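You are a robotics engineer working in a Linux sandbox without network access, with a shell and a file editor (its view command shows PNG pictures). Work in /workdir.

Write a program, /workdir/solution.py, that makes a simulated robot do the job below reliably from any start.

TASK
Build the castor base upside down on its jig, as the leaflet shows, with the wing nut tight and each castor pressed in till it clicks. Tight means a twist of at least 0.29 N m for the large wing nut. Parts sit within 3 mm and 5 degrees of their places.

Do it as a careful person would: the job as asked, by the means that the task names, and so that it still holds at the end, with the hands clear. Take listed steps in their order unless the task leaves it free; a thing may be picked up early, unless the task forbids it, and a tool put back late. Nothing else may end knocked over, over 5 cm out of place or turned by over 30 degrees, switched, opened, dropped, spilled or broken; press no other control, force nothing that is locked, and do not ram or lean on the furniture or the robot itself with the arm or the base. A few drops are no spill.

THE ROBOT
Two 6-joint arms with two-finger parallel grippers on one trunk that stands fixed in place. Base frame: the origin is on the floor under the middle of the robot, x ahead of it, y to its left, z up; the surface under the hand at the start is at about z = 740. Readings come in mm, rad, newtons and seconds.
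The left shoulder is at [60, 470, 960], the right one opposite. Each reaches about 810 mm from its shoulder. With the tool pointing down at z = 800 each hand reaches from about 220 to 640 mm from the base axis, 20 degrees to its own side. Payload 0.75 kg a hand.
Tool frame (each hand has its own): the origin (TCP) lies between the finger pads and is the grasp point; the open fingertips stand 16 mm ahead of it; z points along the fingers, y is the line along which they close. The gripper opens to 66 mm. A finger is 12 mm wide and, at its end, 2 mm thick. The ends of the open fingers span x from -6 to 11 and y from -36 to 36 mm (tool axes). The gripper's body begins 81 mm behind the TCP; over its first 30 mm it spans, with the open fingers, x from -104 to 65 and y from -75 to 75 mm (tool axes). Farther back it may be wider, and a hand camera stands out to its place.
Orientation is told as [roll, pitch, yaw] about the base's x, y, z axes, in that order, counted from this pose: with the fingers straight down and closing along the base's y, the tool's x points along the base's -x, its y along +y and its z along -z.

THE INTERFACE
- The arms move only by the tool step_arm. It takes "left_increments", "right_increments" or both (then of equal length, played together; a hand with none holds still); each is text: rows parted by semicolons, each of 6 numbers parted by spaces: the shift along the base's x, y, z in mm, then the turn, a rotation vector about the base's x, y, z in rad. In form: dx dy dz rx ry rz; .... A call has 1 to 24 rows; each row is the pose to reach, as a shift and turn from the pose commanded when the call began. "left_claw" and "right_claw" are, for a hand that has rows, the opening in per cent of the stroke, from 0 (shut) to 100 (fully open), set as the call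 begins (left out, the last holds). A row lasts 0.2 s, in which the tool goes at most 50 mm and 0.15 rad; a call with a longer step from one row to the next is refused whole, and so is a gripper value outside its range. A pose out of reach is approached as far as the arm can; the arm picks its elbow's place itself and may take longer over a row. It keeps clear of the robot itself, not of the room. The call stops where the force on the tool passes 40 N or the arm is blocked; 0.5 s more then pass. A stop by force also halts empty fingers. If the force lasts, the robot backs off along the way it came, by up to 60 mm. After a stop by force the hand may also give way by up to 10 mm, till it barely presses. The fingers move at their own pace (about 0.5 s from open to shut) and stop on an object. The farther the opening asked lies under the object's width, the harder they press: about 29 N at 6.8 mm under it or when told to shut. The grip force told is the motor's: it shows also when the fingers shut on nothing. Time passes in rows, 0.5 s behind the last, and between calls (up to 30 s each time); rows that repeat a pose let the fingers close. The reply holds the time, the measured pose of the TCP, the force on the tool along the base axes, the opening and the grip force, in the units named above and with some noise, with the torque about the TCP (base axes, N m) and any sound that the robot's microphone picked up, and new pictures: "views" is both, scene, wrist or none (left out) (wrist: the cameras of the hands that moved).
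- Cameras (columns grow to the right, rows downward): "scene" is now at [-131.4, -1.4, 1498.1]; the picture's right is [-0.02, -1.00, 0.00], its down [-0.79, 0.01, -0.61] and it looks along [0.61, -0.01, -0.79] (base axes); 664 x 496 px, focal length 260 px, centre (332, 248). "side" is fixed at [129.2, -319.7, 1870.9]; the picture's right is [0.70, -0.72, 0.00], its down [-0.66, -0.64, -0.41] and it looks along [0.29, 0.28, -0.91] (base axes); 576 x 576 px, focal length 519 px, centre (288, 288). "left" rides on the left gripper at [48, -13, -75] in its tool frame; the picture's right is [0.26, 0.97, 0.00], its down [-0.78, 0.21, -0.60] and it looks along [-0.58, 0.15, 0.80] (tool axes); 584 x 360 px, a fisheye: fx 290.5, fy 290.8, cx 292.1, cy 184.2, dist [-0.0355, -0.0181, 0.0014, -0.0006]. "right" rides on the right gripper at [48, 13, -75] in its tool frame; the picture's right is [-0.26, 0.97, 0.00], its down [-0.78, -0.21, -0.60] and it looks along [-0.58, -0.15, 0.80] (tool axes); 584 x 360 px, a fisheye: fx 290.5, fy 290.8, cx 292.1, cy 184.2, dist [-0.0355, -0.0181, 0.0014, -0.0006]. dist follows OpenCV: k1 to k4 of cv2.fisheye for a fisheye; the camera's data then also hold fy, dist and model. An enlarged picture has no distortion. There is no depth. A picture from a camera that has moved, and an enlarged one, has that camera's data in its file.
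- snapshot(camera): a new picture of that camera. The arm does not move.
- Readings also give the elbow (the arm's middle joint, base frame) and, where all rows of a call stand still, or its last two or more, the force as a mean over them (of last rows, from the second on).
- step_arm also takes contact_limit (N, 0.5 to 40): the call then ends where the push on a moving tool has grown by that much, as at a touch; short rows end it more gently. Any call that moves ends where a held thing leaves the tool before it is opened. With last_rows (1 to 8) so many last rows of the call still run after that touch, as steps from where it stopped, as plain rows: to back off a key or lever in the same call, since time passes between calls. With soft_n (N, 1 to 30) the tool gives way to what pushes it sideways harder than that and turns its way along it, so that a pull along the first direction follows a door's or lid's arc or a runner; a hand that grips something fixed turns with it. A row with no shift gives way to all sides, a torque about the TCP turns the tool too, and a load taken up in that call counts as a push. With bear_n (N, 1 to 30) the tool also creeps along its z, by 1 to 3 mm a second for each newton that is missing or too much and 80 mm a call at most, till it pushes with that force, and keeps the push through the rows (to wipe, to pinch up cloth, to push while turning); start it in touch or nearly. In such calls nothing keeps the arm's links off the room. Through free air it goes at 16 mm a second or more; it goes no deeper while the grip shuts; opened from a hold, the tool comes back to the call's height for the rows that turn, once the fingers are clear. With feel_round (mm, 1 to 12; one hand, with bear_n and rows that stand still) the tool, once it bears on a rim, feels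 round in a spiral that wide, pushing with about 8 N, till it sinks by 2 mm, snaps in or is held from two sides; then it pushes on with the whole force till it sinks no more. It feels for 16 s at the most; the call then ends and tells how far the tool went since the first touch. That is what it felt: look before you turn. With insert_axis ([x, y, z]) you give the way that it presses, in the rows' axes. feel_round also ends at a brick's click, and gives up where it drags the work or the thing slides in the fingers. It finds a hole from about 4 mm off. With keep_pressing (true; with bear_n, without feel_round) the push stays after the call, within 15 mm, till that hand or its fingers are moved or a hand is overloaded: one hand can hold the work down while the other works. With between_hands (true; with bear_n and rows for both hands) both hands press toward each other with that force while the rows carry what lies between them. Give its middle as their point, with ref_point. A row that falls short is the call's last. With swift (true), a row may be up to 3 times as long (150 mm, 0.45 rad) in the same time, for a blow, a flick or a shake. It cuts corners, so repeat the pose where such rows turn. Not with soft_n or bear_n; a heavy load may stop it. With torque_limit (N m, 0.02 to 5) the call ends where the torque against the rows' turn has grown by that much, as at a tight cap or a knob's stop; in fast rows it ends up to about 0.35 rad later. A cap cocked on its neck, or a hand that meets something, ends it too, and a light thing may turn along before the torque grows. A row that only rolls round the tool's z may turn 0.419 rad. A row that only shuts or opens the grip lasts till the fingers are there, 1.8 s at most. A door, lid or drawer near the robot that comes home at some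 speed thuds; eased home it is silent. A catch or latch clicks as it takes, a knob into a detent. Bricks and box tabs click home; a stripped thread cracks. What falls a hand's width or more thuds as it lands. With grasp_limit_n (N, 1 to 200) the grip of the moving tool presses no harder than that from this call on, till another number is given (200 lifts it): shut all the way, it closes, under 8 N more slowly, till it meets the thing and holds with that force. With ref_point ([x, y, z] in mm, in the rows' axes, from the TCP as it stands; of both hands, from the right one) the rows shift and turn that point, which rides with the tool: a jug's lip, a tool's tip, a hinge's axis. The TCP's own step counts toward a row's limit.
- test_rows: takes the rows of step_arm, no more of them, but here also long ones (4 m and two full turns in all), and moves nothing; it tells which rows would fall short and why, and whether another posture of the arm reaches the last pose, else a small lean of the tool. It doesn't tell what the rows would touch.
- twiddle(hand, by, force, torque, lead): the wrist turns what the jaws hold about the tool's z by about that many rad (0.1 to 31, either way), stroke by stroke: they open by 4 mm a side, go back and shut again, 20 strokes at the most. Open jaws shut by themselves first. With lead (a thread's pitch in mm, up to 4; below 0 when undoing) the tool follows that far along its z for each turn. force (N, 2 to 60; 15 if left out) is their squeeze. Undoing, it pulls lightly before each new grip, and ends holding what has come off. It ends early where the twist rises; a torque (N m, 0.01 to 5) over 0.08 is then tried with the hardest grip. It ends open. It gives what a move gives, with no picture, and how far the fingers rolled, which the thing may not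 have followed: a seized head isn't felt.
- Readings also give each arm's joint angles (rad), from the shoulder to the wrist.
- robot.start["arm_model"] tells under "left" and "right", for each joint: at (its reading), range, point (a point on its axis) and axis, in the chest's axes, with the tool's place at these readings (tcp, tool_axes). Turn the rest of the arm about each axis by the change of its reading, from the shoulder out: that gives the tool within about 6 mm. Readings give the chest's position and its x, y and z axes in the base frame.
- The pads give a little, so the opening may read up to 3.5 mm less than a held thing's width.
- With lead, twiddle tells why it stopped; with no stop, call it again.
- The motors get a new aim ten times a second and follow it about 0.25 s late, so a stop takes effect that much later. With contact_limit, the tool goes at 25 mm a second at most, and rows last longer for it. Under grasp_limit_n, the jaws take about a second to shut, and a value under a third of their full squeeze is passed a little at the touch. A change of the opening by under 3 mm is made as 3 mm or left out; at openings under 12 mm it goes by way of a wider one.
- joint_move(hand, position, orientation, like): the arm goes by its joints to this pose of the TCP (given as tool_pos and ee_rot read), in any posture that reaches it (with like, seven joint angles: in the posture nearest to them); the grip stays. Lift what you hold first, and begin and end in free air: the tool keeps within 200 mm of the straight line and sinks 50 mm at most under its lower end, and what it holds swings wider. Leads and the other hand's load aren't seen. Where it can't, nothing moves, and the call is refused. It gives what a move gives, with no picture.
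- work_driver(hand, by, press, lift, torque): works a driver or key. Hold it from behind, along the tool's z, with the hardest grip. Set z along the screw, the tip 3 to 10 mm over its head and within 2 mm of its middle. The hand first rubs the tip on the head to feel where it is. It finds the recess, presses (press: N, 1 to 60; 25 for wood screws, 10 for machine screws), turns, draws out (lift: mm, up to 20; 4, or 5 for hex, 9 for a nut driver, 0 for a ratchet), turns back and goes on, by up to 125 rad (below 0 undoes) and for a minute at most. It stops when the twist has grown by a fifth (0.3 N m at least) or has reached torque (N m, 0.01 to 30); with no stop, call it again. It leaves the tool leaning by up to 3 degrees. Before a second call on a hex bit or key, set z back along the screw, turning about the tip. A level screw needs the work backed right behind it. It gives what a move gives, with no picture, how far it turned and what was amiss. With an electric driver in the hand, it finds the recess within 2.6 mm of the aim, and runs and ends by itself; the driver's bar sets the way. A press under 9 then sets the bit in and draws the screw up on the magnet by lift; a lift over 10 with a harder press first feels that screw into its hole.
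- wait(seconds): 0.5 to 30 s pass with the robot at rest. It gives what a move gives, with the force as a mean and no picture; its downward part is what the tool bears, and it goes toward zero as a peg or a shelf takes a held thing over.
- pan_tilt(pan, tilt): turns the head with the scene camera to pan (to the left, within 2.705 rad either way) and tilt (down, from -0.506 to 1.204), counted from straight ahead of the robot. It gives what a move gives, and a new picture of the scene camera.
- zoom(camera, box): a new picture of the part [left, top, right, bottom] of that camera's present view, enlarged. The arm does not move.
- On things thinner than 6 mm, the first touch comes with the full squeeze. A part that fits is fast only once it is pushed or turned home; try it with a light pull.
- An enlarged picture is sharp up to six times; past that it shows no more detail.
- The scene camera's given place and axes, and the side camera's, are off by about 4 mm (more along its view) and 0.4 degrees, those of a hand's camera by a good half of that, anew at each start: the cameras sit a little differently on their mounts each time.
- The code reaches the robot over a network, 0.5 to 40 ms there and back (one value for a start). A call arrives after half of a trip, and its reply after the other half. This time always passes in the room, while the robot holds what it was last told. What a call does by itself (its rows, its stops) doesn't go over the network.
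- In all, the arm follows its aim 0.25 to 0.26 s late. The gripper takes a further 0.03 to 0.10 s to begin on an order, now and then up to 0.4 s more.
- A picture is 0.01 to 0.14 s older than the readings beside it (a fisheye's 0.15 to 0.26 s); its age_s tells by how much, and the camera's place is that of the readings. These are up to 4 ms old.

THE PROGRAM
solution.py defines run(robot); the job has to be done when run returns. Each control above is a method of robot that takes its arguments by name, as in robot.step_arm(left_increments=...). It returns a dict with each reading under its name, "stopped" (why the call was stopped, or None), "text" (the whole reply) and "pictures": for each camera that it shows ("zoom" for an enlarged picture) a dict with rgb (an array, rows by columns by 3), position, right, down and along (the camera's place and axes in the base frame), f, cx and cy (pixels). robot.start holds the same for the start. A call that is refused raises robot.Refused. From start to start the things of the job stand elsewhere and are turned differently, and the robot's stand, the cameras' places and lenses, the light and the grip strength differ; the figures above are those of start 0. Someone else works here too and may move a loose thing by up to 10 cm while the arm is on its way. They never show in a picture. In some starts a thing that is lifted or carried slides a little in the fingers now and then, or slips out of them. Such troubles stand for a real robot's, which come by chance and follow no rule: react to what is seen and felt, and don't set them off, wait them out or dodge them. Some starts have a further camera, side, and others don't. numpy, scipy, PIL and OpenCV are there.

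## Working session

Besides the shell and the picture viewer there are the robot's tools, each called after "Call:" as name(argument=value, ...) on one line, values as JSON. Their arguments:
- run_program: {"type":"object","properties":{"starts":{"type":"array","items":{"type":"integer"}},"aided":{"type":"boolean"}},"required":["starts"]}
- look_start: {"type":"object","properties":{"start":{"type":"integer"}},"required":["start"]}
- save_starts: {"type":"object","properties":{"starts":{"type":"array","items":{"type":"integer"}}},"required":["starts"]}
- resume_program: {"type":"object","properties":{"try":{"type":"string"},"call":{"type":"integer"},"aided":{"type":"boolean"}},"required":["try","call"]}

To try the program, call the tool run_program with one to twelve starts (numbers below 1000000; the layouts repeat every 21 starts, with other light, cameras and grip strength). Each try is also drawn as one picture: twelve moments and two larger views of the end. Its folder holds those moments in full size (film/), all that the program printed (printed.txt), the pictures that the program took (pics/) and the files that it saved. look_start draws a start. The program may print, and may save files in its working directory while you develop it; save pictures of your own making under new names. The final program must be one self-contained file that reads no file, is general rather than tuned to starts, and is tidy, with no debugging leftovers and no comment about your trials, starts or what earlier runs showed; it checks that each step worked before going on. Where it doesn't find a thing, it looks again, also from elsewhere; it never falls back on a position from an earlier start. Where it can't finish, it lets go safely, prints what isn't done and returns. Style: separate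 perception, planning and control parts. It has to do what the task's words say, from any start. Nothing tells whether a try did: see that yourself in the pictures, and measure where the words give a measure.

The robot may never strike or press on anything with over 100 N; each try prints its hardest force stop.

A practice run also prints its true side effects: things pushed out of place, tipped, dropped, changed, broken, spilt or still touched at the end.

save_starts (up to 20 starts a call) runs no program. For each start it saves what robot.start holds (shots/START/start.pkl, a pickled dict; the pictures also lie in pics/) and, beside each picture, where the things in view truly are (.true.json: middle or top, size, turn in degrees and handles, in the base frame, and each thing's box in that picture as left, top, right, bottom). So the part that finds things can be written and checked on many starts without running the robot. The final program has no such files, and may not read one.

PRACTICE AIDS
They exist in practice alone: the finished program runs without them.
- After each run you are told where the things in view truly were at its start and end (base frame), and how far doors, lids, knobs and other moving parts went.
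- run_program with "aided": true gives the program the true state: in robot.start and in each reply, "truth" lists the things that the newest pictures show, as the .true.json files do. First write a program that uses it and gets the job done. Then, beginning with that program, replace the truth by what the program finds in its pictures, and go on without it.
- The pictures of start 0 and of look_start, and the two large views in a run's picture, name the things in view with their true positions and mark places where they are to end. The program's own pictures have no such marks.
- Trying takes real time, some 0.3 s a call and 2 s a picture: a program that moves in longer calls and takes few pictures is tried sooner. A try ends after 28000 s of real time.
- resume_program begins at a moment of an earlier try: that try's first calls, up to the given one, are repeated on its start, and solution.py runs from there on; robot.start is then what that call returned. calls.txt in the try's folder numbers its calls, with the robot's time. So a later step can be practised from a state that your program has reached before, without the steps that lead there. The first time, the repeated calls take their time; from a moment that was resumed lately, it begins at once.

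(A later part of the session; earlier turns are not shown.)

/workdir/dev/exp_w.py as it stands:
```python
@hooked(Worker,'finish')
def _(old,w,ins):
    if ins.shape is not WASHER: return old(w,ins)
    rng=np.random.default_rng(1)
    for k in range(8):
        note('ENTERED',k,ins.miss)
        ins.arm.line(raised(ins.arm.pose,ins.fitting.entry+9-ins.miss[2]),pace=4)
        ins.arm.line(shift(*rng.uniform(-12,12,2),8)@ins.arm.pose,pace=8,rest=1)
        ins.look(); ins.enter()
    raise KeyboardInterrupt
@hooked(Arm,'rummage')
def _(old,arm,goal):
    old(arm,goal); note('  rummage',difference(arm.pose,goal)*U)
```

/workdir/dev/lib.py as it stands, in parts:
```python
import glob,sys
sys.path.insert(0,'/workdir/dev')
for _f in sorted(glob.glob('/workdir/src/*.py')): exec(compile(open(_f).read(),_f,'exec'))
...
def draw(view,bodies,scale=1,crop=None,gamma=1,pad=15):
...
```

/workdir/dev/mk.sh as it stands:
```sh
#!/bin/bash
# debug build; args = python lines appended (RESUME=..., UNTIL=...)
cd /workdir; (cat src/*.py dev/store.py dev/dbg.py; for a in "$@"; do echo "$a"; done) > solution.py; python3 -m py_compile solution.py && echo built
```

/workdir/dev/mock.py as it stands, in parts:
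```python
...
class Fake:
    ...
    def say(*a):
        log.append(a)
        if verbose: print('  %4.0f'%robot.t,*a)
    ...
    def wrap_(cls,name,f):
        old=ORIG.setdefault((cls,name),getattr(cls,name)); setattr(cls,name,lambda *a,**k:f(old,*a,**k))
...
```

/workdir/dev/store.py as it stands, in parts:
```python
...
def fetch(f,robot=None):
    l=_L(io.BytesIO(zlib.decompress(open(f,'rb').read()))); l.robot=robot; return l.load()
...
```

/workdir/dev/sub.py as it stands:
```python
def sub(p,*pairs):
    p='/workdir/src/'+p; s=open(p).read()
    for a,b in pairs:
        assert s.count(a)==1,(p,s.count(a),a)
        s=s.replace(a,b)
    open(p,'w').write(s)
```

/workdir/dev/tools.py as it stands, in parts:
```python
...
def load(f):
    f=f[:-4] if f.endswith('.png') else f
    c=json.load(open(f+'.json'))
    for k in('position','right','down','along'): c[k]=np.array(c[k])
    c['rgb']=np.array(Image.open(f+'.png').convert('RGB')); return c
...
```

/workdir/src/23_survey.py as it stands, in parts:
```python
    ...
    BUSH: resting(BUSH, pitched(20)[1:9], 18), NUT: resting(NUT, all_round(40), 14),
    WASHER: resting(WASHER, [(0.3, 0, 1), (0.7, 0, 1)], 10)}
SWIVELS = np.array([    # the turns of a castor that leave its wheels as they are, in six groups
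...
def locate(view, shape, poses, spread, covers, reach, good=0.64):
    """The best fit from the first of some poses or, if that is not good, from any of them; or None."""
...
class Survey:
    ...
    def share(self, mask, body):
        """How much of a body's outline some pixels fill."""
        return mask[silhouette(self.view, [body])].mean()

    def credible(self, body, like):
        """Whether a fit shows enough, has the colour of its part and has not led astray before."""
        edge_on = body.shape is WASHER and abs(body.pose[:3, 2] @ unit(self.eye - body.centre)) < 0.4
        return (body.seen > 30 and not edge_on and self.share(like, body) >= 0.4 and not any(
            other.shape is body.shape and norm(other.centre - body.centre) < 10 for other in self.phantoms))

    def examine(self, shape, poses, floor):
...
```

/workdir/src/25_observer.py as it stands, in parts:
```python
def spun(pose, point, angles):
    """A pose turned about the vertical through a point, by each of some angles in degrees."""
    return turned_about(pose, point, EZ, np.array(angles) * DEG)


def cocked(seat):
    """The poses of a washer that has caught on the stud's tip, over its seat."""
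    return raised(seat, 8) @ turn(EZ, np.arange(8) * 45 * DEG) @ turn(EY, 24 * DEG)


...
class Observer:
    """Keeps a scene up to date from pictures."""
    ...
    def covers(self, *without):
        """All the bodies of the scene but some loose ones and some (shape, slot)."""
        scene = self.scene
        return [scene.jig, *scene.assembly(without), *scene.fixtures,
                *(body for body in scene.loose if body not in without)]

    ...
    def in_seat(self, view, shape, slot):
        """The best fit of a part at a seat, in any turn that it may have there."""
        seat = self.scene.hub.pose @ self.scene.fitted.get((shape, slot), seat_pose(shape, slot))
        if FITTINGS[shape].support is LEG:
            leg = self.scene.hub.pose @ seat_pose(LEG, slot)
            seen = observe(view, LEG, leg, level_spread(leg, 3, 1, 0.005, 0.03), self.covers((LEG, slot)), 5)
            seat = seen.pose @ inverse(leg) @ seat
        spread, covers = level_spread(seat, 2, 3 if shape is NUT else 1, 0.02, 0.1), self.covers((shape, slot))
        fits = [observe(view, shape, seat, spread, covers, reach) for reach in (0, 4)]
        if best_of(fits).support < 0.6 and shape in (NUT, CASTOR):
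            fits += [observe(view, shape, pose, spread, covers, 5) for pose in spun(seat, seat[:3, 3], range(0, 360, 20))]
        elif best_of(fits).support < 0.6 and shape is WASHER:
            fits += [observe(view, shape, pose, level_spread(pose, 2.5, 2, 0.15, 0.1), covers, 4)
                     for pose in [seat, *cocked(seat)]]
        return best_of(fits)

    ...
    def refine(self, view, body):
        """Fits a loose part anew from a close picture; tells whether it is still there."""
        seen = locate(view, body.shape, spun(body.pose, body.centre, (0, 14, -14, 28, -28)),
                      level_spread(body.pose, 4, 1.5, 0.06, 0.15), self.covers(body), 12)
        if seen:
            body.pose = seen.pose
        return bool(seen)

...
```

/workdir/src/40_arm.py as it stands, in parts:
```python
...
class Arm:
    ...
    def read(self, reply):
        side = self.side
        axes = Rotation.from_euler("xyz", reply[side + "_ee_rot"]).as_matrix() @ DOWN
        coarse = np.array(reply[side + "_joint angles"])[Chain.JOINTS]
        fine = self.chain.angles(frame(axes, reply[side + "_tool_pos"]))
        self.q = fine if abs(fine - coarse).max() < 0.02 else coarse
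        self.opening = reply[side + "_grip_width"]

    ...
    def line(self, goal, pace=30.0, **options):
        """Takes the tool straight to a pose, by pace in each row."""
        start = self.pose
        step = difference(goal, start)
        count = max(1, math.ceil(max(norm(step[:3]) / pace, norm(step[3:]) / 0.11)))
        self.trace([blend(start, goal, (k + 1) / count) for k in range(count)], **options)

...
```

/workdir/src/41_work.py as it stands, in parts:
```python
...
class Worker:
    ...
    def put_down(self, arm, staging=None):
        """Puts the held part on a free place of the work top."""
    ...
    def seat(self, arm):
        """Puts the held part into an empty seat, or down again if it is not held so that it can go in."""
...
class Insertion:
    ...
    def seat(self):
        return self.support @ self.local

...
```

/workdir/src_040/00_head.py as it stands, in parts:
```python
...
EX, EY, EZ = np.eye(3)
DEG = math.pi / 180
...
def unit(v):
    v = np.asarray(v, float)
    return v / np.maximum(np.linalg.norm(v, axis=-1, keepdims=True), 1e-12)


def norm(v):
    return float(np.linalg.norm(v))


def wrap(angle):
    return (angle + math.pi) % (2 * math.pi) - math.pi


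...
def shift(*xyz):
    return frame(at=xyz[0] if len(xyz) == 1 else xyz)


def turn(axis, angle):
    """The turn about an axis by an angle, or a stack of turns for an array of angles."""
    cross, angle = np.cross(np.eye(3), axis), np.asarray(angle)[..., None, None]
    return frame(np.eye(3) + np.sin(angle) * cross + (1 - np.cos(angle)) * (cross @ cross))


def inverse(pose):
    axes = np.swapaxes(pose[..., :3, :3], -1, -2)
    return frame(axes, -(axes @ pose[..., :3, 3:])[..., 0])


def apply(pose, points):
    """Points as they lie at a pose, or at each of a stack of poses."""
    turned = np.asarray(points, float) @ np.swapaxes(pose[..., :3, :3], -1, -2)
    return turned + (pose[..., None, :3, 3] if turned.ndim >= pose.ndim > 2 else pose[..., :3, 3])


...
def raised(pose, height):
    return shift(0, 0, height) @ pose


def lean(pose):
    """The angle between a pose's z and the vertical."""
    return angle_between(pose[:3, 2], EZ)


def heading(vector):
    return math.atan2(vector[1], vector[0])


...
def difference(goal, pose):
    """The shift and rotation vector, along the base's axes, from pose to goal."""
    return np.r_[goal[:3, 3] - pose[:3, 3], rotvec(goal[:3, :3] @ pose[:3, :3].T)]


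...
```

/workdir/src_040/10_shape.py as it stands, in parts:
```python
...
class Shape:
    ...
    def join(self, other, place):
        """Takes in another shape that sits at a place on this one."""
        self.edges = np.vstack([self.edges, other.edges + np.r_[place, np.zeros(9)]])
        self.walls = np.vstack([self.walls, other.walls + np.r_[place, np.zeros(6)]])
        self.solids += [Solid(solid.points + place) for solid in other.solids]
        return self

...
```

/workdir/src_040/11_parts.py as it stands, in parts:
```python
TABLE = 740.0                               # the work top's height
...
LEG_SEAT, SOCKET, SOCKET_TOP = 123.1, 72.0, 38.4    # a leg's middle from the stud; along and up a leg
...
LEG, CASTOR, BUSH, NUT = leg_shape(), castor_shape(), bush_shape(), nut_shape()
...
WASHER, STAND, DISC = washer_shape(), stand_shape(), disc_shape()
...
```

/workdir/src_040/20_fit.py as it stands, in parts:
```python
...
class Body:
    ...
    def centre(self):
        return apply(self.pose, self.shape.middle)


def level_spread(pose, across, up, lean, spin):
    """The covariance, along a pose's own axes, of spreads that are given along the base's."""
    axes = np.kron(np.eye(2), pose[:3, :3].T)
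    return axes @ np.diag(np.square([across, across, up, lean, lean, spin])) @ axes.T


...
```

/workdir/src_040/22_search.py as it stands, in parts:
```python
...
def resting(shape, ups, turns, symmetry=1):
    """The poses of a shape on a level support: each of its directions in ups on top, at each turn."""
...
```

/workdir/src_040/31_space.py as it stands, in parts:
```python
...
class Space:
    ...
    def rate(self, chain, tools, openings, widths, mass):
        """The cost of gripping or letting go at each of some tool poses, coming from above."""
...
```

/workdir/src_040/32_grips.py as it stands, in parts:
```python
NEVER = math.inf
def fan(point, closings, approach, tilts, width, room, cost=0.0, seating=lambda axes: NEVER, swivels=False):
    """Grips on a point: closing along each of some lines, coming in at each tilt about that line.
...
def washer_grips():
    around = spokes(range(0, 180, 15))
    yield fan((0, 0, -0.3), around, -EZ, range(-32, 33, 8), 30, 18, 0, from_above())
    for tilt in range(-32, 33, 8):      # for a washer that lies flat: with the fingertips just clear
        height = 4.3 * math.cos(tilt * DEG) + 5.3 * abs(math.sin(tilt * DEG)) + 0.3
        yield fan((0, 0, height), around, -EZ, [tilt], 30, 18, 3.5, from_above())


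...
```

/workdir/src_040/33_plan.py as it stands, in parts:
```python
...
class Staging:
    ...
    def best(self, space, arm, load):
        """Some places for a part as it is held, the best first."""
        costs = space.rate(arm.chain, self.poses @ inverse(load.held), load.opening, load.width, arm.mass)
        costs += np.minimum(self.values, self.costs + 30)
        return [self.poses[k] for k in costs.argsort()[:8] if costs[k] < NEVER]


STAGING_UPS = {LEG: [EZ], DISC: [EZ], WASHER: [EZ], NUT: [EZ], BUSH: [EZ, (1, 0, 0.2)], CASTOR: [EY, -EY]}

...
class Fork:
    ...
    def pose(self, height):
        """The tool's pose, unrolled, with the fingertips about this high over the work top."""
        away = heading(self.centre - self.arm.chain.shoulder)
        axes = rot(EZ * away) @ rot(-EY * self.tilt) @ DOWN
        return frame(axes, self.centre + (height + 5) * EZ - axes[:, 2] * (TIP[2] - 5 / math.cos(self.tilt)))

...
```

```bash
cd /workdir && python3 - <<'E'
import pickle,glob,re,numpy as np
for r in sorted(glob.glob('runs/029*')+glob.glob('runs/03[5-9]*')+glob.glob('runs/040*')):
    try: L=pickle.load(open(r+'/log.pkl','rb'))
    except Exception as e: continue
    notes=open(r+'/notes.txt').read().split('\n')
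    for i,e in enumerate(L):
        rp=e.get('reply',{}); s=rp.get('stopped') or ''
        if 'left the tool' in s and 'roll' not in e.get('where',[]) and 'stroke' not in e.get('where',[]):
            side='left' if 'left hand' in s else 'right'
            mv=[l for l in notes if 'MOVE' in l and int(l[1:].split()[0])<=e['n']][-1]
            gr=[l for l in notes if ' grasp ' in l and int(l[1:].split()[0])<=e['n']][-1]
            prev=[x['reply'] for x in L[:i] if 'left_tool_pos' in x.get('reply',{})][-1]
            print(r[5:],e['n'],[w for w in e.get('where',[]) if w!='_'][-5:],s[8:16],'z',prev[side+'_tool_pos'][2],rp[side+'_tool_pos'][2],'w',prev[side+'_grip_width'],rp[side+'_grip_width'],rp.get('heard'),'|',re.sub(' +',' ',mv)[:70],'|',re.sub(' +',' ',gr)[:32])
E
```

```text
029_start26 124 ['carry_out', 'lift', 'trace', 'follow', 'send'] in row 4 z 777.0 805.0 w 34.0 0.0 None | [113 137s] MOVE left leg [618.9 348.5 761.1] cost 0.1  | [123 152s] grasp 13 tilt 7 q [ 0
029_start26 290 ['carry_out', 'lift', 'trace', 'follow', 'send'] in row 4 z 775.8 809.0 w 34.0 0.0 None | [284 317s] MOVE left leg [478.6 367.1 760.9] cost 0.2  | [289 327s] grasp 15 tilt 14 q [ 
029_start28 670 ['recover', 'put_down', 'travel', 'follow', 'send'] in row 1 z 856.8 803.2 w 33.8 0.0 None | [569 581s] MOVE left leg [550.6 339.2 761.6] cost 0.7  | [576 596s] grasp 19 tilt 28 q [ 
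029_start37 872 ['carry_out', 'lift', 'trace', 'follow', 'send'] in row 2 z 782.5 792.7 w 22.8 0.0 None | [861 948s] MOVE right bush [ 633.3 -241.9 752. ] cost 0.9  | [871 959s] grasp 130 tilt 16 q [
035_start24 175 ['carry_out', 'lift', 'trace', 'follow', 'send'] in row 4 z 777.8 815.0 w 31.9 0.0 None | [160 188s] MOVE left leg [562.2 323.2 761.1] cost 1.0  | [174 205s] grasp 37 tilt 14 q [ 
035_start24 439 ['seat', 'sight', 'travel', 'follow', 'send'] in row 1 z 809.6 851.0 w 27.7 0.0 None | [426 461s] MOVE right washer [ 379.2 -300.6 764.1] cost 3.1  | [437 475s] grasp 263 tilt 25 q [
036_start68 124 ['seat', 'sight', 'travel', 'follow', 'send'] in row 1 z 809.2 813.1 w 35.4 0.0 None | [112 112s] MOVE left leg [346.8 239.5 761.5] cost 0.2  | [122 121s] grasp 15 tilt 14 q [ 
036_start68 245 ['seat', 'sight', 'travel', 'follow', 'send'] in row 6 z 808.1 845.4 w 34.1 0.0 None | [230 243s] MOVE left leg [618. 348.3 761. ] cost 0.9  | [243 260s] grasp 15 tilt 14 q [ 
038_start53 1058 ['carry_out', 'seat', 'sight', 'travel', 'send'] in row 2 z 872.0 872.1 w 40.3 0.0 None | [1047 1217s] MOVE left castor [418.4 341.4 762.4] cost 0.8  | [1054 1229s] grasp 234 tilt 37 q
039_start20 1037 ['run', 'step', 'recover', 'follow', 'send'] in row 2 z 842.6 886.1 w 45.2 0.0 None | [1019 1159s] MOVE right castor [ 428.3 -282.3 816.5] cost 1.2  | [1029 1177s] grasp 238 tilt 45 q
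039_start85 112 ['seat', 'sight', 'travel', 'follow', 'send'] in row 4 z 815.8 837.9 w 33.9 0.0 None | [99 118s] MOVE left leg [535.2 256.1 761.7] cost 0.7  | [110 133s] grasp 19 tilt 27 q [ 
040_start23 72 ['set_down', 'line', 'trace', 'follow', 'send'] in row 3 z 800.0 781.5 w 23.8 0.0 None | [57 59s] MOVE right bush [ 455.4 -153.6 763.9] cost 4.0 staging | [66 82s] grasp 104 tilt 1 q [ 0.
040_start27 223 ['carry_out', 'lift', 'trace', 'follow', 'send'] in row 4 z 774.6 807.6 w 34.2 0.0 None | [212 240s] MOVE left leg [331.7 416.3 761.1] cost 1.2  | [222 250s] grasp 19 tilt 28 q [ 
040_start27 224 ['run', 'run', 'step', 'recover', 'sync'] (left ha z 807.6 807.5 w 0.0 0.0 None | [212 240s] MOVE left leg [331.7 416.3 761.1] cost 1.2  | [222 250s] grasp 19 tilt 28 q [ 
040_start95 417 ['seat', 'sight', 'travel', 'follow', 'send'] in row 5 z 809.0 827.8 w 34.0 0.0 None | [409 529s] MOVE left leg [447. 292.4 760.7] cost 1.2  | [415 536s] grasp 21 tilt 35 q [ 
```

```bash
cd /workdir && python3 - <<'E'
import sys; sys.path.insert(0,'/workdir/dev')
from sub import sub
sub('23_survey.py',('''    WASHER: resting(WASHER, [(0.3, 0, 1), (0.7, 0, 1)], 10)}''','''    WASHER: resting(WASHER, [(0.3, 0, 1), (0.7, 0, 1), (1, 0, 0.5), EX], 12)}'''),
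('''        edge_on = body.shape is WASHER and abs(body.pose[:3, 2] @ unit(self.eye - body.centre)) < 0.4
        return (body.seen > 30 and not edge_on and self.share(like, body) >= 0.4 and not any(
            other.shape is body.shape and norm(other.centre - body.centre) < 10 for other in self.phantoms))
''','''        sight = unit(self.eye - body.centre)
        if body.shape is WASHER and abs(body.pose[:3, 2] @ sight) < 0.4:
            return False
        sockets = [apply(leg.pose, (SOCKET, 0, SOCKET_TOP)) for leg in self.known if leg.shape is LEG]
        if body.shape in (WASHER, NUT) and any(norm(np.cross(socket - self.eye, sight)) < 20 for socket in sockets):
            return False
        return body.seen > 30 and self.share(like, body) >= 0.4 and not any(
            other.shape is body.shape and norm(other.centre - body.centre) < 10 for other in self.phantoms)
'''),('''"""Whether a fit shows enough, has the colour of its part and has not led astray before."""''','''"""Whether a fit shows enough, has the colour of its part, is no leg's socket and has not led astray before."""'''))
sub('25_observer.py',('''def cocked(seat):
    """The poses of a washer that has caught on the stud's tip, over its seat."""
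    return raised(seat, 8) @ turn(EZ, np.arange(8) * 45 * DEG) @ turn(EY, 24 * DEG)
''','''def cocked(seat, tilt):
    """The poses of a washer that has caught on the tip of a stud, over its seat."""
    return raised(seat, 8) @ turn(EZ, np.arange(8) * 45 * DEG) @ turn(EY, tilt * DEG)


def variants(body):
    """A loose part's pose, and others that it may be mistaken for or may have dropped into."""
    if body.shape is not WASHER:
        return spun(body.pose, body.centre, (0, 14, -14, 28, -28))
    level = shift(body.pose[:3, 3])
    return [body.pose, level, shift(*body.centre[:2], TABLE), *cocked(level, 24), *cocked(level, 45)]
'''),('''for pose in [seat, *cocked(seat)]]''','''for pose in [seat, *cocked(seat, 24)]]'''),
('''        seen = locate(view, body.shape, spun(body.pose, body.centre, (0, 14, -14, 28, -28)),
                      level_spread(body.pose, 4, 1.5, 0.06, 0.15), self.covers(body), 12)''','''        spread = level_spread(body.pose, *((4, 3, 0.2, 0.15) if body.shape is WASHER else (4, 1.5, 0.06, 0.15)))
        seen = locate(view, body.shape, variants(body), spread, self.covers(body), 12)'''))
sub('32_grips.py',('''    for tilt in range(-32, 33, 8):      # for a washer that lies flat''','''    yield fan((0, 0, 1), around, -EZ, (-105, -90, -75, -60, 60, 75, 90, 105), 30, 18, 1.0)       # for one on edge
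    for tilt in range(-32, 33, 8):      # for a washer that lies flat'''))
sub('33_plan.py',('''STAGING_UPS = {LEG: [EZ], DISC: [EZ], WASHER: [EZ], NUT: [EZ], BUSH: [EZ, (1, 0, 0.2)], CASTOR: [EY, -EY]}''','''STAGING_UPS = {     # a washer is let go aslant, to keep the fingertips off the work top, and drops flat
    LEG: [EZ], DISC: [EZ], WASHER: [(0.8, 0, 1)], NUT: [EZ], BUSH: [EZ, (1, 0, 0.2)], CASTOR: [EY, -EY]}'''))
E
cat > dev/wt.py <<'E'
import sys; sys.path.insert(0,'/workdir/dev')
from lib import *
class R: pass
ims=[]
for f in sorted(glob.glob('runs/04*/o/*refine.pkl')+glob.glob('runs/039*/o/*refine.pkl')):
    n=int(os.path.basename(f)[:4]); line=[l for l in open(os.path.dirname(f)+'/../notes.txt') if l.startswith('[%d '%n) and 'refine' in l]
    if not line or 'washer' not in line[0]: continue
    o,v,(b,)=fetch(f,R()); p=b.pose; t=time.time(); ok=o.refine(v,b)
    print(f[5:],' '.join(line[0].split()[3:])[:60],'|',ok,b.centre.round(),difference(b.pose,p)*U,'lean %.0f'%(lean(b.pose)/DEG),'%.1f'%(time.time()-t))
    if ok and 'LOST' in line[0]: ims.append(draw(v,[b],1))
if ims: cv2.imwrite('viz/a.png',np.hstack([cv2.resize(i,(400,400)) for i in ims[:5]])[...,::-1])
E
OMP_NUM_THREADS=1 timeout 570 python3 dev/wt.py
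```

```text
039_start20/o/0468_refine.pkl washer s0.82 n96 d[ 0.8 0.9 0.4 0.4 -2.2 -0.1] cpu 0.2 | True [ 335. -353.  763.] [ 0.859  0.886  0.335  0.56  -2.638 -0.007] lean 3 0.1
039_start73/o/0448_refine.pkl washer s0.77 n104 d[1.2 0.9 0.7 0.1 0.6 0. ] cpu 0.2 | True [ 340. -348.  764.] [1.214 0.861 0.804 0.087 0.515 0.001] lean 0 0.1
039_start73/o/0475_refine.pkl washer s0.84 n85 d[-1.2 -0.3 0.7 -0.4 0. 0. ] cpu 0.2 | True [ 338. -348.  764.] [-1.173 -0.25   0.774 -0.503  0.233  0.003] lean 1 0.1
039_start73/o/0503_refine.pkl washer s0.79 n104 d[ 0.9 -0.9 -0.7 0.3 -0.3 -0. ] cpu 0.2 | True [ 339. -349.  764.] [ 0.936 -0.808 -0.729  0.352 -0.257 -0.001] lean 0 0.1
039_start85/o/0448_refine.pkl washer s0.77 n103 d[1.4 0.6 0.7 0. 0.9 0. ] cpu 0.2 | True [ 326. -352.  764.] [1.46  0.632 0.715 0.009 0.846 0.001] lean 1 0.1
040_start23/o/0376_refine.pkl washer s0.78 n105 d[ 0.5 0.9 1.1 1.1 1. -0. ] cpu 0.2 | True [ 331. -298.  764.] [ 0.592  0.806  1.211  1.027  0.99  -0.001] lean 0 0.1
040_start25/o/0470_refine.pkl washer s0.79 n103 d[1. 1.2 1.2 1.2 1.4 0. ] cpu 0.2 | True [ 377. -299.  764.] [1.102 1.142 1.337 1.106 1.392 0.   ] lean 0 0.1
040_start27/o/0415_refine.pkl washer s0.79 n105 d[-4.4 -3.7 0.6 -0. 1. 0. ] cpu 0.2 | True [ 340. -251.  764.] [-4.47  -3.65   0.67   0.011  1.011  0.001] lean 0 0.1
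040_start27/o/0417_refine.pkl washer s0.85 n78 d[ 0.4 2.4 -1.6 1. -0.2 -0. ] cpu 0.2 | True [ 340. -249.  762.] [ 0.416  2.379 -1.676  1.013 -0.207 -0.004] lean 1 0.1
040_start27/o/0530_refine.pkl washer LOST s0.00 n0 d[0. 0. 0. 0. 0. 0.] cpu 0.2 | False [ 340. -248.  763.] [0. 0. 0. 0. 0. 0.] lean 6 0.4
040_start27/o/0554_refine.pkl washer LOST s0.00 n0 d[0. 0. 0. 0. 0. 0.] cpu 0.2 | False [ 465. -176.  804.] [0. 0. 0. 0. 0. 0.] lean 4 0.4
040_start27/o/0580_refine.pkl washer LOST s0.00 n0 d[0. 0. 0. 0. 0. 0.] cpu 0.2 | True [310.  -4. 814.] [ -8.011  13.612  12.185  -4.63   -3.244 105.966] lean 1 0.3
040_start27/o/0612_refine.pkl washer s0.80 n113 d[-3.7 3.5 6.2 2.1 -4.7 2. ] cpu 0.2 | True [ 334. -247.  768.] [-3.573  3.437  6.722  3.21  -4.389  0.784] lean 48 0.1
040_start27/o/0641_refine.pkl washer LOST s0.00 n0 d[0. 0. 0. 0. 0. 0.] cpu 0.2 | False [ 466. -169.  805.] [0. 0. 0. 0. 0. 0.] lean 7 0.4
040_start27/o/0701_refine.pkl washer LOST s0.00 n0 d[0. 0. 0. 0. 0. 0.] cpu 0.2 | False [326. -40. 763.] [0. 0. 0. 0. 0. 0.] lean 1 0.4
040_start27/o/0721_refine.pkl washer LOST s0.00 n0 d[0. 0. 0. 0. 0. 0.] cpu 0.2 | False [ 465. -169.  805.] [0. 0. 0. 0. 0. 0.] lean 5 0.4
040_start27/o/0751_refine.pkl washer LOST s0.00 n0 d[0. 0. 0. 0. 0. 0.] cpu 0.2 | False [315. -16. 805.] [0. 0. 0. 0. 0. 0.] lean 18 0.3
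040_start27/o/0902_refine.pkl washer LOST s0.00 n0 d[0. 0. 0. 0. 0. 0.] cpu 0.2 | False [325. -33. 770.] [0. 0. 0. 0. 0. 0.] lean 35 0.3
040_start27/o/0939_refine.pkl washer LOST s0.00 n0 d[0. 0. 0. 0. 0. 0.] cpu 0.2 | False [520. 224. 762.] [0. 0. 0. 0. 0. 0.] lean 7 0.3
040_start27/o/0971_refine.pkl washer LOST s0.00 n0 d[0. 0. 0. 0. 0. 0.] cpu 0.2 | False [ 529. -181.  762.] [0. 0. 0. 0. 0. 0.] lean 6 0.4
040_start27/o/1004_refine.pkl washer LOST s0.00 n0 d[0. 0. 0. 0. 0. 0.] cpu 0.2 | False [510. 223. 762.] [0. 0. 0. 0. 0. 0.] lean 7 0.4
040_start27/o/1136_refine.pkl washer LOST s0.00 n0 d[0. 0. 0. 0. 0. 0.] cpu 0.2 | False [ 538. -187.  762.] [0. 0. 0. 0. 0. 0.] lean 6 0.3
040_start27/o/1268_refine.pkl washer LOST s0.00 n0 d[0. 0. 0. 0. 0. 0.] cpu 0.2 | False [ 538. -187.  762.] [0. 0. 0. 0. 0. 0.] lean 6 0.4
040_start95/o/0549_refine.pkl washer s0.73 n93 d[-5.2 0.4 -0.1 -0.2 0.8 -0. ] cpu 0.2 | True [ 333. -396.  763.] [-5.201  0.403 -0.123 -0.183  0.863 -0.001] lean 0 0.1
040_start95/o/0660_refine.pkl washer s0.73 n100 d[-2.5 2.7 -0.2 0.5 0.7 0. ] cpu 0.2 | True [ 336. -393.  763.] [-2.557  2.722 -0.236  0.581  0.734  0.   ] lean 1 0.1
040_start95/o/0744_refine.pkl washer LOST s0.00 n0 d[0. 0. 0. 0. 0. 0.] cpu 0.2 | True [ 333. -392.  768.] [ -3.742   4.006   3.718 -54.311  28.8   108.459] lean 40 0.3
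040_start95/o/0767_refine.pkl washer LOST s0.00 n0 d[0. 0. 0. 0. 0. 0.] cpu 0.2 | True [ 336. -397.  768.] [ -1.525  -1.907   6.751 -52.108   6.627 119.297] lean 39 0.3
040_start95/o/0791_refine.pkl washer LOST s0.00 n0 d[0. 0. 0. 0. 0. 0.] cpu 0.2 | False [ 504. -307.  762.] [0. 0. 0. 0. 0. 0.] lean 6 0.4
040_start95/o/0820_refine.pkl washer LOST s0.00 n0 d[0. 0. 0. 0. 0. 0.] cpu 0.2 | False [ 496. -335.  762.] [0. 0. 0. 0. 0. 0.] lean 7 0.4
040_start95/o/0854_refine.pkl washer LOST s0.00 n0 d[0. 0. 0. 0. 0. 0.] cpu 0.2 | True [ 337. -396.  769.] [ -0.122  -1.972   3.768 -44.658  -2.751  72.891] lean 40 0.4
040_start95/o/0920_refine.pkl washer LOST s0.00 n0 d[0. 0. 0. 0. 0. 0.] cpu 0.2 | True [ 627. -273.  813.] [ -5.189   7.243   7.468 -12.551   5.49   46.702] lean 1 0.4
040_start95/o/1049_refine.pkl washer LOST s0.00 n0 d[0. 0. 0. 0. 0. 0.] cpu 0.2 | True [ 333. -392.  769.] [ -3.626   4.119   3.924 -54.382  28.919 108.387] lean 40 0.4
040_start95/o/1070_refine.pkl washer LOST s0.00 n0 d[0. 0. 0. 0. 0. 0.] cpu 0.2 | True [ 336. -397.  768.] [ -1.767  -2.313   6.552 -50.212   2.049 107.853] lean 40 0.3
040_start95/o/1100_refine.pkl washer LOST s0.00 n0 d[0. 0. 0. 0. 0. 0.] cpu 0.2 | True [ 337. -395.  769.] [ -0.004  -1.764   3.242 -44.366  -1.89   72.728] lean 40 0.3
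040_start95/o/1234_refine.pkl washer LOST s0.00 n0 d[0. 0. 0. 0. 0. 0.] cpu 0.2 | True [ 626. -273.  813.] [ -5.293   7.015   8.62  -92.679   3.772 115.376] lean 61 0.4
040_start95/o/1282_refine.pkl washer LOST s0.00 n0 d[0. 0. 0. 0. 0. 0.] cpu 0.2 | True [ 400. -300.  816.] [  -0.546   -5.07    13.659   61.866   57.906 -122.738] lean 54 0.4
040_start95/o/1306_refine.pkl washer s0.52 n101 d[ 1. -0. 4. 10. 0.9 -36. ] cpu 0.1 | True [ 336. -397.  768.] [  0.849  -0.355   6.844 -39.46    1.221 120.49 ] lean 39 0.3
040_start95/o/1342_refine.pkl washer LOST s0.00 n0 d[0. 0. 0. 0. 0. 0.] cpu 0.2 | False [ 330. -387.  770.] [0. 0. 0. 0. 0. 0.] lean 36 0.4
040_start95/o/1468_refine.pkl washer LOST s0.00 n0 d[0. 0. 0. 0. 0. 0.] cpu 0.2 | False [ 330. -388.  770.] [0. 0. 0. 0. 0. 0.] lean 36 0.4
040_start95/o/1524_refine.pkl washer LOST s0.00 n0 d[0. 0. 0. 0. 0. 0.] cpu 0.2 | True [ 626. -274.  813.] [ -5.543   6.286   8.038 -15.651   1.455  85.698] lean 1 0.4
040_start95/o/1550_refine.pkl washer LOST s0.00 n0 d[0. 0. 0. 0. 0. 0.] cpu 0.2 | False [ 331. -395.  768.] [0. 0. 0. 0. 0. 0.] lean 36 0.4
041_start27/o/0415_refine.pkl washer s0.79 n105 d[-4.4 -3.8 0.6 -0.1 1. 0. ] cpu 0.1 | True [ 340. -251.  764.] [-4.464 -3.8    0.649 -0.057  1.012  0.   ] lean 0 0.1
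041_start27/o/0417_refine.pkl washer s0.84 n78 d[ 0.3 2.3 -1.7 1.2 -0.3 -0. ] cpu 0.1 | True [ 340. -249.  762.] [ 0.332  2.3   -1.743  1.262 -0.095 -0.005] lean 1 0.1
041_start27/o/0465_refine.pkl washer LOST s0.00 n0 d[0. 0. 0. 0. 0. 0.] cpu 0.2 | True [ 336. -249.  773.] [  -2.337   -0.161   10.409   49.381    7.935 -120.871] lean 44 0.4
041_start27/o/0491_refine.pkl washer LOST s0.00 n0 d[0. 0. 0. 0. 0. 0.] cpu 0.2 | False [ 465. -176.  804.] [0. 0. 0. 0. 0. 0.] lean 4 0.4
041_start27/o/0517_refine.pkl washer LOST s0.00 n0 d[0. 0. 0. 0. 0. 0.] cpu 0.2 | False [318. -18. 802.] [0. 0. 0. 0. 0. 0.] lean 5 0.4
041_start27/o/0549_refine.pkl washer s0.81 n101 d[ 2.6 1.3 6.6 1.3 -2.6 -2.1] cpu 0.2 | True [ 340. -250.  767.] [ 2.265  1.18   7.28   1.675 -4.257 -0.492] lean 47 0.1
041_start27/o/0593_refine.pkl washer LOST s0.00 n0 d[0. 0. 0. 0. 0. 0.] cpu 0.2 | False [326. -40. 763.] [0. 0. 0. 0. 0. 0.] lean 2 0.4
041_start27/o/0617_refine.pkl washer LOST s0.00 n0 d[0. 0. 0. 0. 0. 0.] cpu 0.3 | False [ 465. -169.  805.] [0. 0. 0. 0. 0. 0.] lean 6 0.4
041_start27/o/0647_refine.pkl washer LOST s0.00 n0 d[0. 0. 0. 0. 0. 0.] cpu 0.2 | True [312. -11. 816.] [ -2.519   4.645  11.151 -32.714 -21.137  87.594] lean 2 0.4
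041_start27/o/0675_refine.pkl washer LOST s0.00 n0 d[0. 0. 0. 0. 0. 0.] cpu 0.2 | False [ 467. -169.  805.] [0. 0. 0. 0. 0. 0.] lean 7 0.4
041_start27/o/0715_refine.pkl washer LOST s0.00 n0 d[0. 0. 0. 0. 0. 0.] cpu 0.2 | False [ 470. -181.  804.] [0. 0. 0. 0. 0. 0.] lean 6 0.4
041_start27/o/0864_refine.pkl washer LOST s0.00 n0 d[0. 0. 0. 0. 0. 0.] cpu 0.2 | False [318. -19. 803.] [0. 0. 0. 0. 0. 0.] lean 5 0.4
041_start27/o/0904_refine.pkl washer LOST s0.00 n0 d[0. 0. 0. 0. 0. 0.] cpu 0.2 | False [326. -40. 763.] [0. 0. 0. 0. 0. 0.] lean 2 0.4
041_start27/o/0924_refine.pkl washer LOST s0.00 n0 d[0. 0. 0. 0. 0. 0.] cpu 0.3 | True [ 474. -179.  812.] [   8.034   -9.906    6.725   11.058   -7.429 -167.226] lean 4 0.4
041_start27/o/0954_refine.pkl washer LOST s0.00 n0 d[0. 0. 0. 0. 0. 0.] cpu 0.2 | False [314. -17. 806.] [0. 0. 0. 0. 0. 0.] lean 15 0.4
041_start27/o/0994_refine.pkl washer LOST s0.00 n0 d[0. 0. 0. 0. 0. 0.] cpu 0.2 | True [313. -20. 782.] [ -13.213   12.331   11.627   40.25   -31.055 -159.709] lean 8 0.4
041_start27/o/1148_refine.pkl washer LOST s0.00 n0 d[0. 0. 0. 0. 0. 0.] cpu 0.2 | False [314. -17. 807.] [0. 0. 0. 0. 0. 0.] lean 17 0.4
041_start27/o/1178_refine.pkl washer LOST s0.00 n0 d[0. 0. 0. 0. 0. 0.] cpu 0.2 | True [ 477. -179.  813.] [ 10.911  -9.73    7.794   4.051   4.636 -31.832] lean 0 0.4
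041_start27/o/1204_refine.pkl washer LOST s0.00 n0 d[0. 0. 0. 0. 0. 0.] cpu 0.3 | True [306. -10. 814.] [-12.131   7.585  11.375  -3.205  -7.198 151.31 ] lean 0 0.4
041_start27/o/1232_refine.pkl washer LOST s0.00 n0 d[0. 0. 0. 0. 0. 0.] cpu 0.3 | False [ 467. -168.  805.] [0. 0. 0. 0. 0. 0.] lean 7 0.4
```

```bash
cd /workdir && cat dev/mock.py dev/all.sh
```

```text
# ideal-execution simulation of Job on the saved first surveys
import lib
from lib import *
import traceback
np.set_printoptions(precision=1,suppress=True,linewidth=170)
SH={s.name:s for s in(LEG,DISC,WASHER,NUT,BUSH,CASTOR,RACK,PEG_BOARD,STAND,LEAFLET)}
class Fake:
    class Refused(Exception): pass
    def __init__(s,n):
        s.start=pickle.load(open(f'/workdir/shots/{n}/start.pkl','rb')); s.t=0; s.calls=0; s.pics=0; s.arms=[]; s.worst=9; s.tuck=0
        s.ch={a:Chain(s.start['arm_model'][a],s.start['chest position']) for a in('left','right')}
        s.cmd={a:frame(Rotation.from_euler('xyz',s.start[a+'_ee_rot']).as_matrix()@DOWN,s.start[a+'_tool_pos']) for a in s.ch}
        s.open={a:66. for a in s.ch}; s.width=0; s.heard=None; s.lag=0
    def reply(s):
        r=dict(stopped=None,text='')
        for a,T in s.cmd.items():
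            q=s.ch[a].angles(T); m=next((x.mass for x in s.arms if x.side==a),0); q=q-s.ch[a].jacobian(q)[2]*(Arm.GIVE+GRAVITY*m/Chain.STIFFNESS); q[5]-=s.lag*s.ch[a].signs[5]; T=s.ch[a].reading(q)
            r[a+'_ee_rot']=Rotation.from_matrix(T[:3,:3]@DOWN).as_euler('xyz'); r[a+'_tool_pos']=T[:3,3]; r[a+'_joint angles']=np.insert(q,2,0); r[a+'_grip_width']=s.open[a]
        if s.heard: r['heard']=s.heard; s.heard=None
        s.calls+=1; return r
    def joint_move(s,hand,position,orientation,like):
        s.cmd[hand]=frame(Rotation.from_euler('xyz',orientation).as_matrix()@DOWN,position); s.t+=1; return s.reply()
    def step_arm(s,**k):
        for a in s.ch:
            if a+'_increments' in k:
                rows=np.array([r.split() for r in k[a+'_increments'].split(';')],float); assert len(rows)<=24
                P=[s.cmd[a]]+[stepped(s.cmd[a],r) for r in rows]
                for x,y in zip(P,P[1:]):
                    d=difference(y,x); roll=norm(d[:3])<.01 and norm(np.cross(d[3:],x[:3,2]))<1e-3
                    if norm(d[:3])>50 or norm(d[3:])>(.419 if roll else .15): raise s.Refused(str(d))
                Q=s.ch[a].angles(np.array(P)); m=next((x.mass for x in s.arms if x.side==a),0); up=np.diff(Q[:,1])<-.003
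                if up.any(): s.worst=min(s.worst,s.ch[a].reserve(Q[:-1][up],m).min())
                tk=((abs(Q[:,4]-2)<.04)&(abs(abs(Q[:,3])-1.45)<.06)).any(); s.tuck+=tk
                if '-w' in sys.argv and (tk or up.any() and s.ch[a].reserve(Q[:-1][up],m).min()<.25): print('   ',a,m,'tuck' if tk else '',[f.name for f in traceback.extract_stack()[-8:-3] if f.name!='<lambda>'],np.array2string(Q[0],precision=2),np.array2string(Q[-1],precision=2),len(rows),np.array2string(s.ch[a].reserve(Q[:-1][up],m)[:5],precision=2),np.array2string(np.diff(Q[:,1])[up][:5],precision=3))
                s.cmd[a]=P[-1]; s.t+=.2*len(rows)+.5
                if a+'_claw' in k: s.open[a]=k[a+'_claw']*.66 or s.width
        return s.reply()
def simulate(n,verbose):
    F=pickle.load(open(f'/workdir/dev/first{n}.pkl','rb')); robot=Fake(n); log=[]
    def say(*a):
        log.append(a)
        if verbose: print('  %4.0f'%robot.t,*a)
    Arm.PLAY=np.ones(6)*1e-6
    def picture(arm,points=None): robot.pics+=1; robot.t+=.3
    Arm.picture=picture; Rig.head_view=lambda r:None; lib.find_hub=lambda v:Body(F['hub'],shape=HUB); Worker.calibrate=lambda w:None
    def overview(o,v):
        sc=o.scene; robot.t+=5
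        if sc.top is None: sc.top=F['top']; sc.tall=F['tall'].astype(np.float32); sc.ground=F['ground'].astype(np.float32); sc.loose=[Body(p,shape=SH[k]) for k,p in F['loose']]; sc.fixtures=[Body(p,shape=SH[k]) for k,p in F['fix']]
        return []
    Observer.overview=overview; Observer.refine=lambda o,v,b:True; Observer.confirm=lambda *a:True; Observer.find_released=lambda o,v,b:True; Observer.find_load=lambda o,v,t,l:(lambda b:(setattr(b,"support",.7),b)[1])(Body(t@l.held,shape=l.shape))
    Observer.find_hub=lambda o,v,p,c=(),d=0:p; Observer.find_leg=lambda o,v,p,s,c=(),d=0:p
    H=[7.]
    def find_nut(o,v): H[0]-=.75; return H[0]
    Observer.find_nut=find_nut
    def wrap_(cls,name,f):
        old=ORIG.setdefault((cls,name),getattr(cls,name)); setattr(cls,name,lambda *a,**k:f(old,*a,**k))
    def stroke(old,s,slowly): robot.lag=.12 if H[0]<0 else 0; r=old(s,slowly); robot.lag=0; return r
    wrap_(Spanner,'stroke',stroke)
    def grasp(old,w,arm,body,k):
        robot.width=GRIPS[body.shape].widths[k]; old(w,arm,body,k); say('grasp',arm.side,body.shape.name,body.centre,'tilt %.0f'%(180-lean(arm.pose)/DEG),arm.q,'crowd',Space(w.scene).crowding(arm.pose[None],hand_points(arm.chain,GRIPS[body.shape].openings[k])))
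    wrap_(Worker,'grasp',grasp)
    def release(old,w,arm,e): Q2.setdefault(arm.load.shape.name[:4],[]).append(round(float(arm.q[2]),2)); say('release' if w.scene.slot_near(Body(e,shape=arm.load.shape)) is not None else 'stage',e[:3,3],'tilt %.0f'%(180-lean(arm.pose)/DEG),arm.q); return old(w,arm,e)
    wrap_(Worker,'release',release)
    def turn_hub(old,w,a): robot.width=0; t=w.scene.turned; old(w,a); say('turn','%.0f of %.0f -> %.0f'%(wrap(w.scene.turned-t)/DEG,a/DEG,w.scene.turned/DEG))
    wrap_(Worker,'turn_hub',turn_hub)
    def tighten(old,w): robot.width=33; old(w); say('tight')
    wrap_(Worker,'tighten',tighten)
    def press(old,s): robot.heard=None; s.arm.line(s.tool(2)); return True
    wrap_(Insertion,'press',press)
    def carry(old,j,move,shape):
        if move is None:
            sc,pl=j.scene,j.planner; sp=Space(sc); seats=pl.seats(shape)[1] if sc.empty(shape) else None
            print('  empty',[round(wrap(heading(sc.hub.pose[:,0])+k*72*DEG)/DEG) for k in sc.empty(shape)],'hub',sc.centre,'finish',[pl.seating_costs(sp,a,shape,seats)[0].min().round(1) for a in pl.arms])
            for b in [b for b in sc.loose if b.shape is shape]:
                print('  ',b.centre,'up',b.pose[2,:3],'yaw %.0f'%(heading(b.pose[:,0])/DEG),'take',[c.min().round(1) for c in pl.taking_costs(b,pl.arms).values()],'alone',[c.min().round(1) for c in pl.taking_costs(b,pl.arms,sc.loose).values()],'on',[o.shape.name for o in sc.lying_on(b)],'stg',len(pl.staging(b).poses),pl.staging(b).values.min().round(1))
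            pickle.dump(dict(hub=sc.hub.pose,fitted={(k[0].name,k[1]):p for k,p in sc.fitted.items()},loose=[(b.shape.name,b.pose) for b in sc.loose]),open(f'/tmp/stuck{n}.pkl','wb'))
        return old(j,move,shape)
    wrap_(Job,'carry_out',carry)
    def travel(old,w,arm,pose,opening=None,rest=0):
        try: old(w,arm,pose,opening,rest)
        except Trouble:
            sp=Space(w.scene); q=arm.chain.solve(pose); pts=arm.points(opening or 0); print('  travel',arm.side,[f.name for f in traceback.extract_stack()[-7:-2] if f.name!='<lambda>'],arm.q,q,arm.pose[:3,3],pose[:3,3],[sp.clearance(arm.chain.forward(sp.climb(arm.chain,x,pts)[-1]),pts).round() for x in(arm.q,q)]); raise
    wrap_(Worker,'travel',travel)
    Q2={}; t0=time.time(); rig=Rig(robot); robot.arms=rig.arms; job=Job(rig); Job.TROUBLES=1; job.run()
    c=lambda k:sum(a[0]==k for a in log)
    print(n,job.undone()[:1] or 'ok','t %.0f cpu %.0f calls %d pics %d stage %d turns %d'%(robot.t,time.time()-t0,robot.calls,robot.pics,c('stage'),c('turn')),'tuck %d'%robot.tuck,{k:min(v) for k,v in Q2.items()},flush=True)
ORIG={}
if __name__=='__main__':
    for n in sys.argv[1:]:
        if n[0]!='-':
            try: simulate(int(n),'-v' in sys.argv)
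            except Exception: print(n,traceback.format_exc()[-700:])
#!/bin/bash
cd /workdir/dev; export OMP_NUM_THREADS=1
A=(${@:-$(seq 0 19)}); h=$(( (${#A[@]}+1)/2 ))
(python3 mock.py ${A[@]:0:$h} > /tmp/a.txt 2>&1 &  python3 mock.py ${A[@]:$h} > /tmp/b.txt 2>&1; wait); cat /tmp/a.txt /tmp/b.txt | sed 's/np.float64//g; s/np.float32//g' | cut -c1-250
```

```bash
cd /workdir && python3 - <<'E'
s=open('dev/mock.py').read()
s=s.replace("    H=[7.]\n","""    H=[7.]
    def released(o,v,b):
        if b.shape is WASHER and b.centre[2]<TABLE+25: b.pose=shift(*b.centre[:2],TABLE)
        return True
    Observer.find_released=released
""")
s=s.replace("    Q2={}; t0=","""    if '-put' in sys.argv or '-edge' in sys.argv:
        done=[]
        def enter(old,s):
            if s.shape is WASHER and not done:
                done.append(1); say('PUT'); s.worker.put_down(s.arm)
                b=[b for b in s.worker.scene.loose if b.shape is WASHER][0]
                if '-edge' in sys.argv: b.pose=shift(*b.centre[:2],TABLE)@resting(WASHER,[EX],7)[n%7]
                raise Replan
            old(s)
        wrap_(Insertion,'enter',enter)
    Q2={}; t0=""")
open('dev/mock.py','w').write(s)
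E
cd dev; export OMP_NUM_THREADS=1; (timeout 500 python3 mock.py 0 -v -put 2>&1 | grep -A8 "grasp.*washer" | head -24 | cut -c1-170 > /tmp/a.txt & timeout 500 python3 mock.py 1 2 3 -v -edge 2>&1 | grep "washer\|PUT\|stage\|ok\|Try" | grep -A6 PUT | cut -c1-170 > /tmp/b.txt; wait); cat /tmp/a.txt /tmp/b.txt
```

```text
   280 grasp right washer [ 330.7 -251.7  763.1] tilt 23 [ 0.5  0.5  2.   0.4  0.9 -2.4] crowd [0.]
   287 PUT
Trying again: no place was found for the washer.
0 ['1 x washer not fitted'] t 305 cpu 14 calls 202 pics 41 stage 2 turns 3 tuck 0 {'bush': 1.3, 'leg': 0.95, 'cast': 0.99, 'clam': 1.16}
   341 PUT
Trying again: no place was found for the washer.
1 ['1 x washer not fitted'] t 358 cpu 22 calls 235 pics 47 stage 4 turns 3 tuck 0 {'bush': 1.33, 'leg': 0.76, 'cast': 2.22, 'clam': 1.2}
    34 stage [ 452.  -554.   739.7] tilt 32 [-0.1  0.8  1.4 -0.3  1.4  2.7]
    54 stage [ 404.  -292.   739.7] tilt 0 [ 0.5  0.5  1.9 -0.   0.7 -0.2]
   267 stage [ 567.7 -279.6  761.2] tilt 15 [ 0.2  0.9  1.2  0.3  1.  -1.5]
   303 grasp right washer [ 325.8 -301.8  763. ] tilt 23 [ 0.4  0.5  2.   0.4  1.  -2.6] crowd [0.]
   310 PUT
Trying again: no place was found for the washer.
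2 ['1 x washer not fitted'] t 327 cpu 20 calls 214 pics 44 stage 3 turns 3 tuck 0 {'bush': 1.44, 'leg': 1.0, 'cast': 1.18, 'clam': 1.18}
    31 stage [ 476.4 -560.8  761.2] tilt 0 [-0.2  0.6  1.6 -0.   0.9 -0.7]
   244 stage [472. 322. 740.] tilt 35 [ 0.5  1.   1.1 -0.3  1.6 -0.5]
   323 grasp right washer [ 379.7 -301.1  763. ] tilt 24 [ 0.3  0.5  2.   0.5  0.9 -2.3] crowd [0.]
   330 PUT
Trying again: no place was found for the washer.
3 ['1 x washer not fitted'] t 348 cpu 12 calls 220 pics 42 stage 2 turns 4 tuck 2 {'cast': 1.62, 'leg': 0.93, 'clam': 1.16}
```

```bash
cd /workdir && python3 - <<'E'
import sys; sys.path.insert(0,'/workdir/dev')
from sub import sub
sub('33_plan.py',('''        """Some places for a part as it is held, the best first."""
        costs = space.rate(arm.chain, self.poses @ inverse(load.held), load.opening, load.width, arm.mass)
        costs += np.minimum(self.values, self.costs + 30)
        return [self.poses[k] for k in costs.argsort()[:8] if costs[k] < NEVER]
''','''        """Some places for a part as it is held, the best first. A round part may lie on any side."""
        spin = wrap(math.pi - 2 * heading(load.held[1])) / 2 if load.shape in (WASHER, BUSH) else 0
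        poses = self.poses @ turn(EZ, spin)
        costs = space.rate(arm.chain, poses @ inverse(load.held), load.opening, load.width, arm.mass)
        costs += np.minimum(self.values, self.costs + 30)
        return [poses[k] for k in costs.argsort()[:8] if costs[k] < NEVER]
'''),('''    LEG: [EZ], DISC: [EZ], WASHER: [(0.8, 0, 1)], NUT: [EZ], BUSH: [EZ, (1, 0, 0.2)], CASTOR: [EY, -EY]}''','''    LEG: [EZ], DISC: [EZ], WASHER: [(0.8, 0, 1), (-0.8, 0, 1)], NUT: [EZ], BUSH: [EZ, (1, 0, 0.2)], CASTOR: [EY, -EY]}'''))
E
cd dev; export OMP_NUM_THREADS=1; (timeout 500 python3 mock.py 0 -v -put 2>&1 | grep -A8 "grasp.*washer" | head -24 | cut -c1-170 > /tmp/a.txt & timeout 500 python3 mock.py 1 2 3 -v -edge 2>&1 | grep "washer\|PUT\|stage\|ok\|Try" | grep -A6 PUT | cut -c1-170 > /tmp/b.txt; wait); cat /tmp/a.txt /tmp/b.txt
```

```text
   281 grasp right washer [ 330.7 -251.7  763.1] tilt 23 [ 0.5  0.5  2.   0.4  0.9 -2.4] crowd [0.]
   289 PUT
   298 stage [ 385.2 -504.   748.7] tilt 15 [-0.1  0.5  2.  -0.   0.9 -0.1]
   309 grasp right washer [ 386.  -504.   741.2] tilt 32 [-0.3  0.6  1.9  0.4  1.1 -2.7] crowd [inf]
   331 release [500.  15. 818.] tilt 32 [ 0.8  0.8  1.1 -0.   0.7  0.1]
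   343 grasp right wing nut [ 292.2 -379.1  752.4] tilt 35 [-0.1  0.4  2.3  0.7  0.9 -2.7] crowd [0.]
   354 release [500.   15.  827.5] tilt 36 [ 0.8  0.8  1.1  0.3  0.6 -0.4]
   464 tight
   482 grasp right bush [ 408.  -242.   751.8] tilt 0 [ 0.6  0.5  1.8 -0.   0.8 -0. ] crowd [0.]
   490 release [ 449.9 -173.6  778.1] tilt 0 [ 0.7  0.7  1.4 -0.   1.1 -0.4]
   499 grasp right bush [ 485.1 -228.   751.6] tilt 0 [ 0.5  0.7  1.4  0.   1.  -0.9] crowd [0.]
   510 release [305.2   4.4 778.1] tilt 0 [ 1.1  0.8  1.1 -0.   1.2 -1.3]
   341 PUT
   351 stage [ 626.4 -345.3  748.7] tilt 31 [0.1 0.9 1.3 0.7 0.7 1.7]
   359 grasp right washer [ 625.2 -347.   754. ] tilt 30 [0.1 0.8 1.4 0.7 0.6 1.8] crowd [0.]
   372 stage [ 532.6 -350.5  748.7] tilt 21 [ 0.1  0.9  1.2  0.3  1.3 -2.4]
   380 grasp right washer [ 532.  -350.   741.2] tilt 16 [ 0.2  0.9  1.2  0.2  1.3 -2.5] crowd [inf]
   747 stage [ 413.4 -615.6  761.2] tilt 0 [-0.3  0.5  1.9  0.   0.8 -1.2]
   809 stage [ 664.3 -339.8  761.2] tilt 15 [ 0.2  0.9  1.1 -0.1  0.9 -2.7]
--
   310 PUT
   318 stage [ 511.3 -562.3  748.7] tilt 15 [-0.1  0.8  1.3 -0.1  1.2 -0.4]
   328 grasp right washer [ 512.3 -563.2  754. ] tilt 30 [-0.4  0.9  1.3  0.4  1.3  0.8] crowd [0.]
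   335 stage [ 512.6 -561.5  748.7] tilt 21 [-0.1  0.8  1.3 -0.3  1.2  2.5]
   343 grasp right washer [ 512.  -562.   741.2] tilt 24 [-0.1  0.9  1.3 -0.3  1.3  2.4] crowd [inf]
   789 stage [ 373.4 -565.6  761.2] tilt 15 [-0.4  0.4  2.1  0.4  0.7 -1.9]
   839 stage [ 439.8 -552.2  761.2] tilt 15 [-0.1  0.5  1.9 -0.4  0.7  1.6]
--
   330 PUT
   338 stage [ 533.4 -299.5  748.7] tilt 15 [0.3 0.9 1.2 0.2 1.2 0.9]
   346 grasp right washer [ 535.1 -300.5  754. ] tilt 15 [0.3 0.9 1.1 0.2 1.3 0.7] crowd [0.]
   355 stage [ 534.1 -300.8  748.7] tilt 36 [ 0.1  0.9  1.4  0.7  1.1 -2.1]
   362 grasp right washer [ 534.  -300.   741.2] tilt 32 [ 0.1  0.9  1.4  0.6  1.1 -2.1] crowd [inf]
   719 stage [ 443.4 -565.6  761.2] tilt 15 [-0.1  0.5  1.9 -0.4  0.7  1.4]
   763 stage [ 443.4 -565.6  761.2] tilt 0 [-0.2  0.5  1.8  0.   0.8 -1.3]
```

```bash
cd /workdir && dev/mk.sh "$(cat dev/exp_w.py)" "RESUME='/workdir/runs/040_start27/st/0411.pkl'" "UNTIL=lambda j:j.troubles>0 or Proxy.me.n>430"
```

```text
built
```

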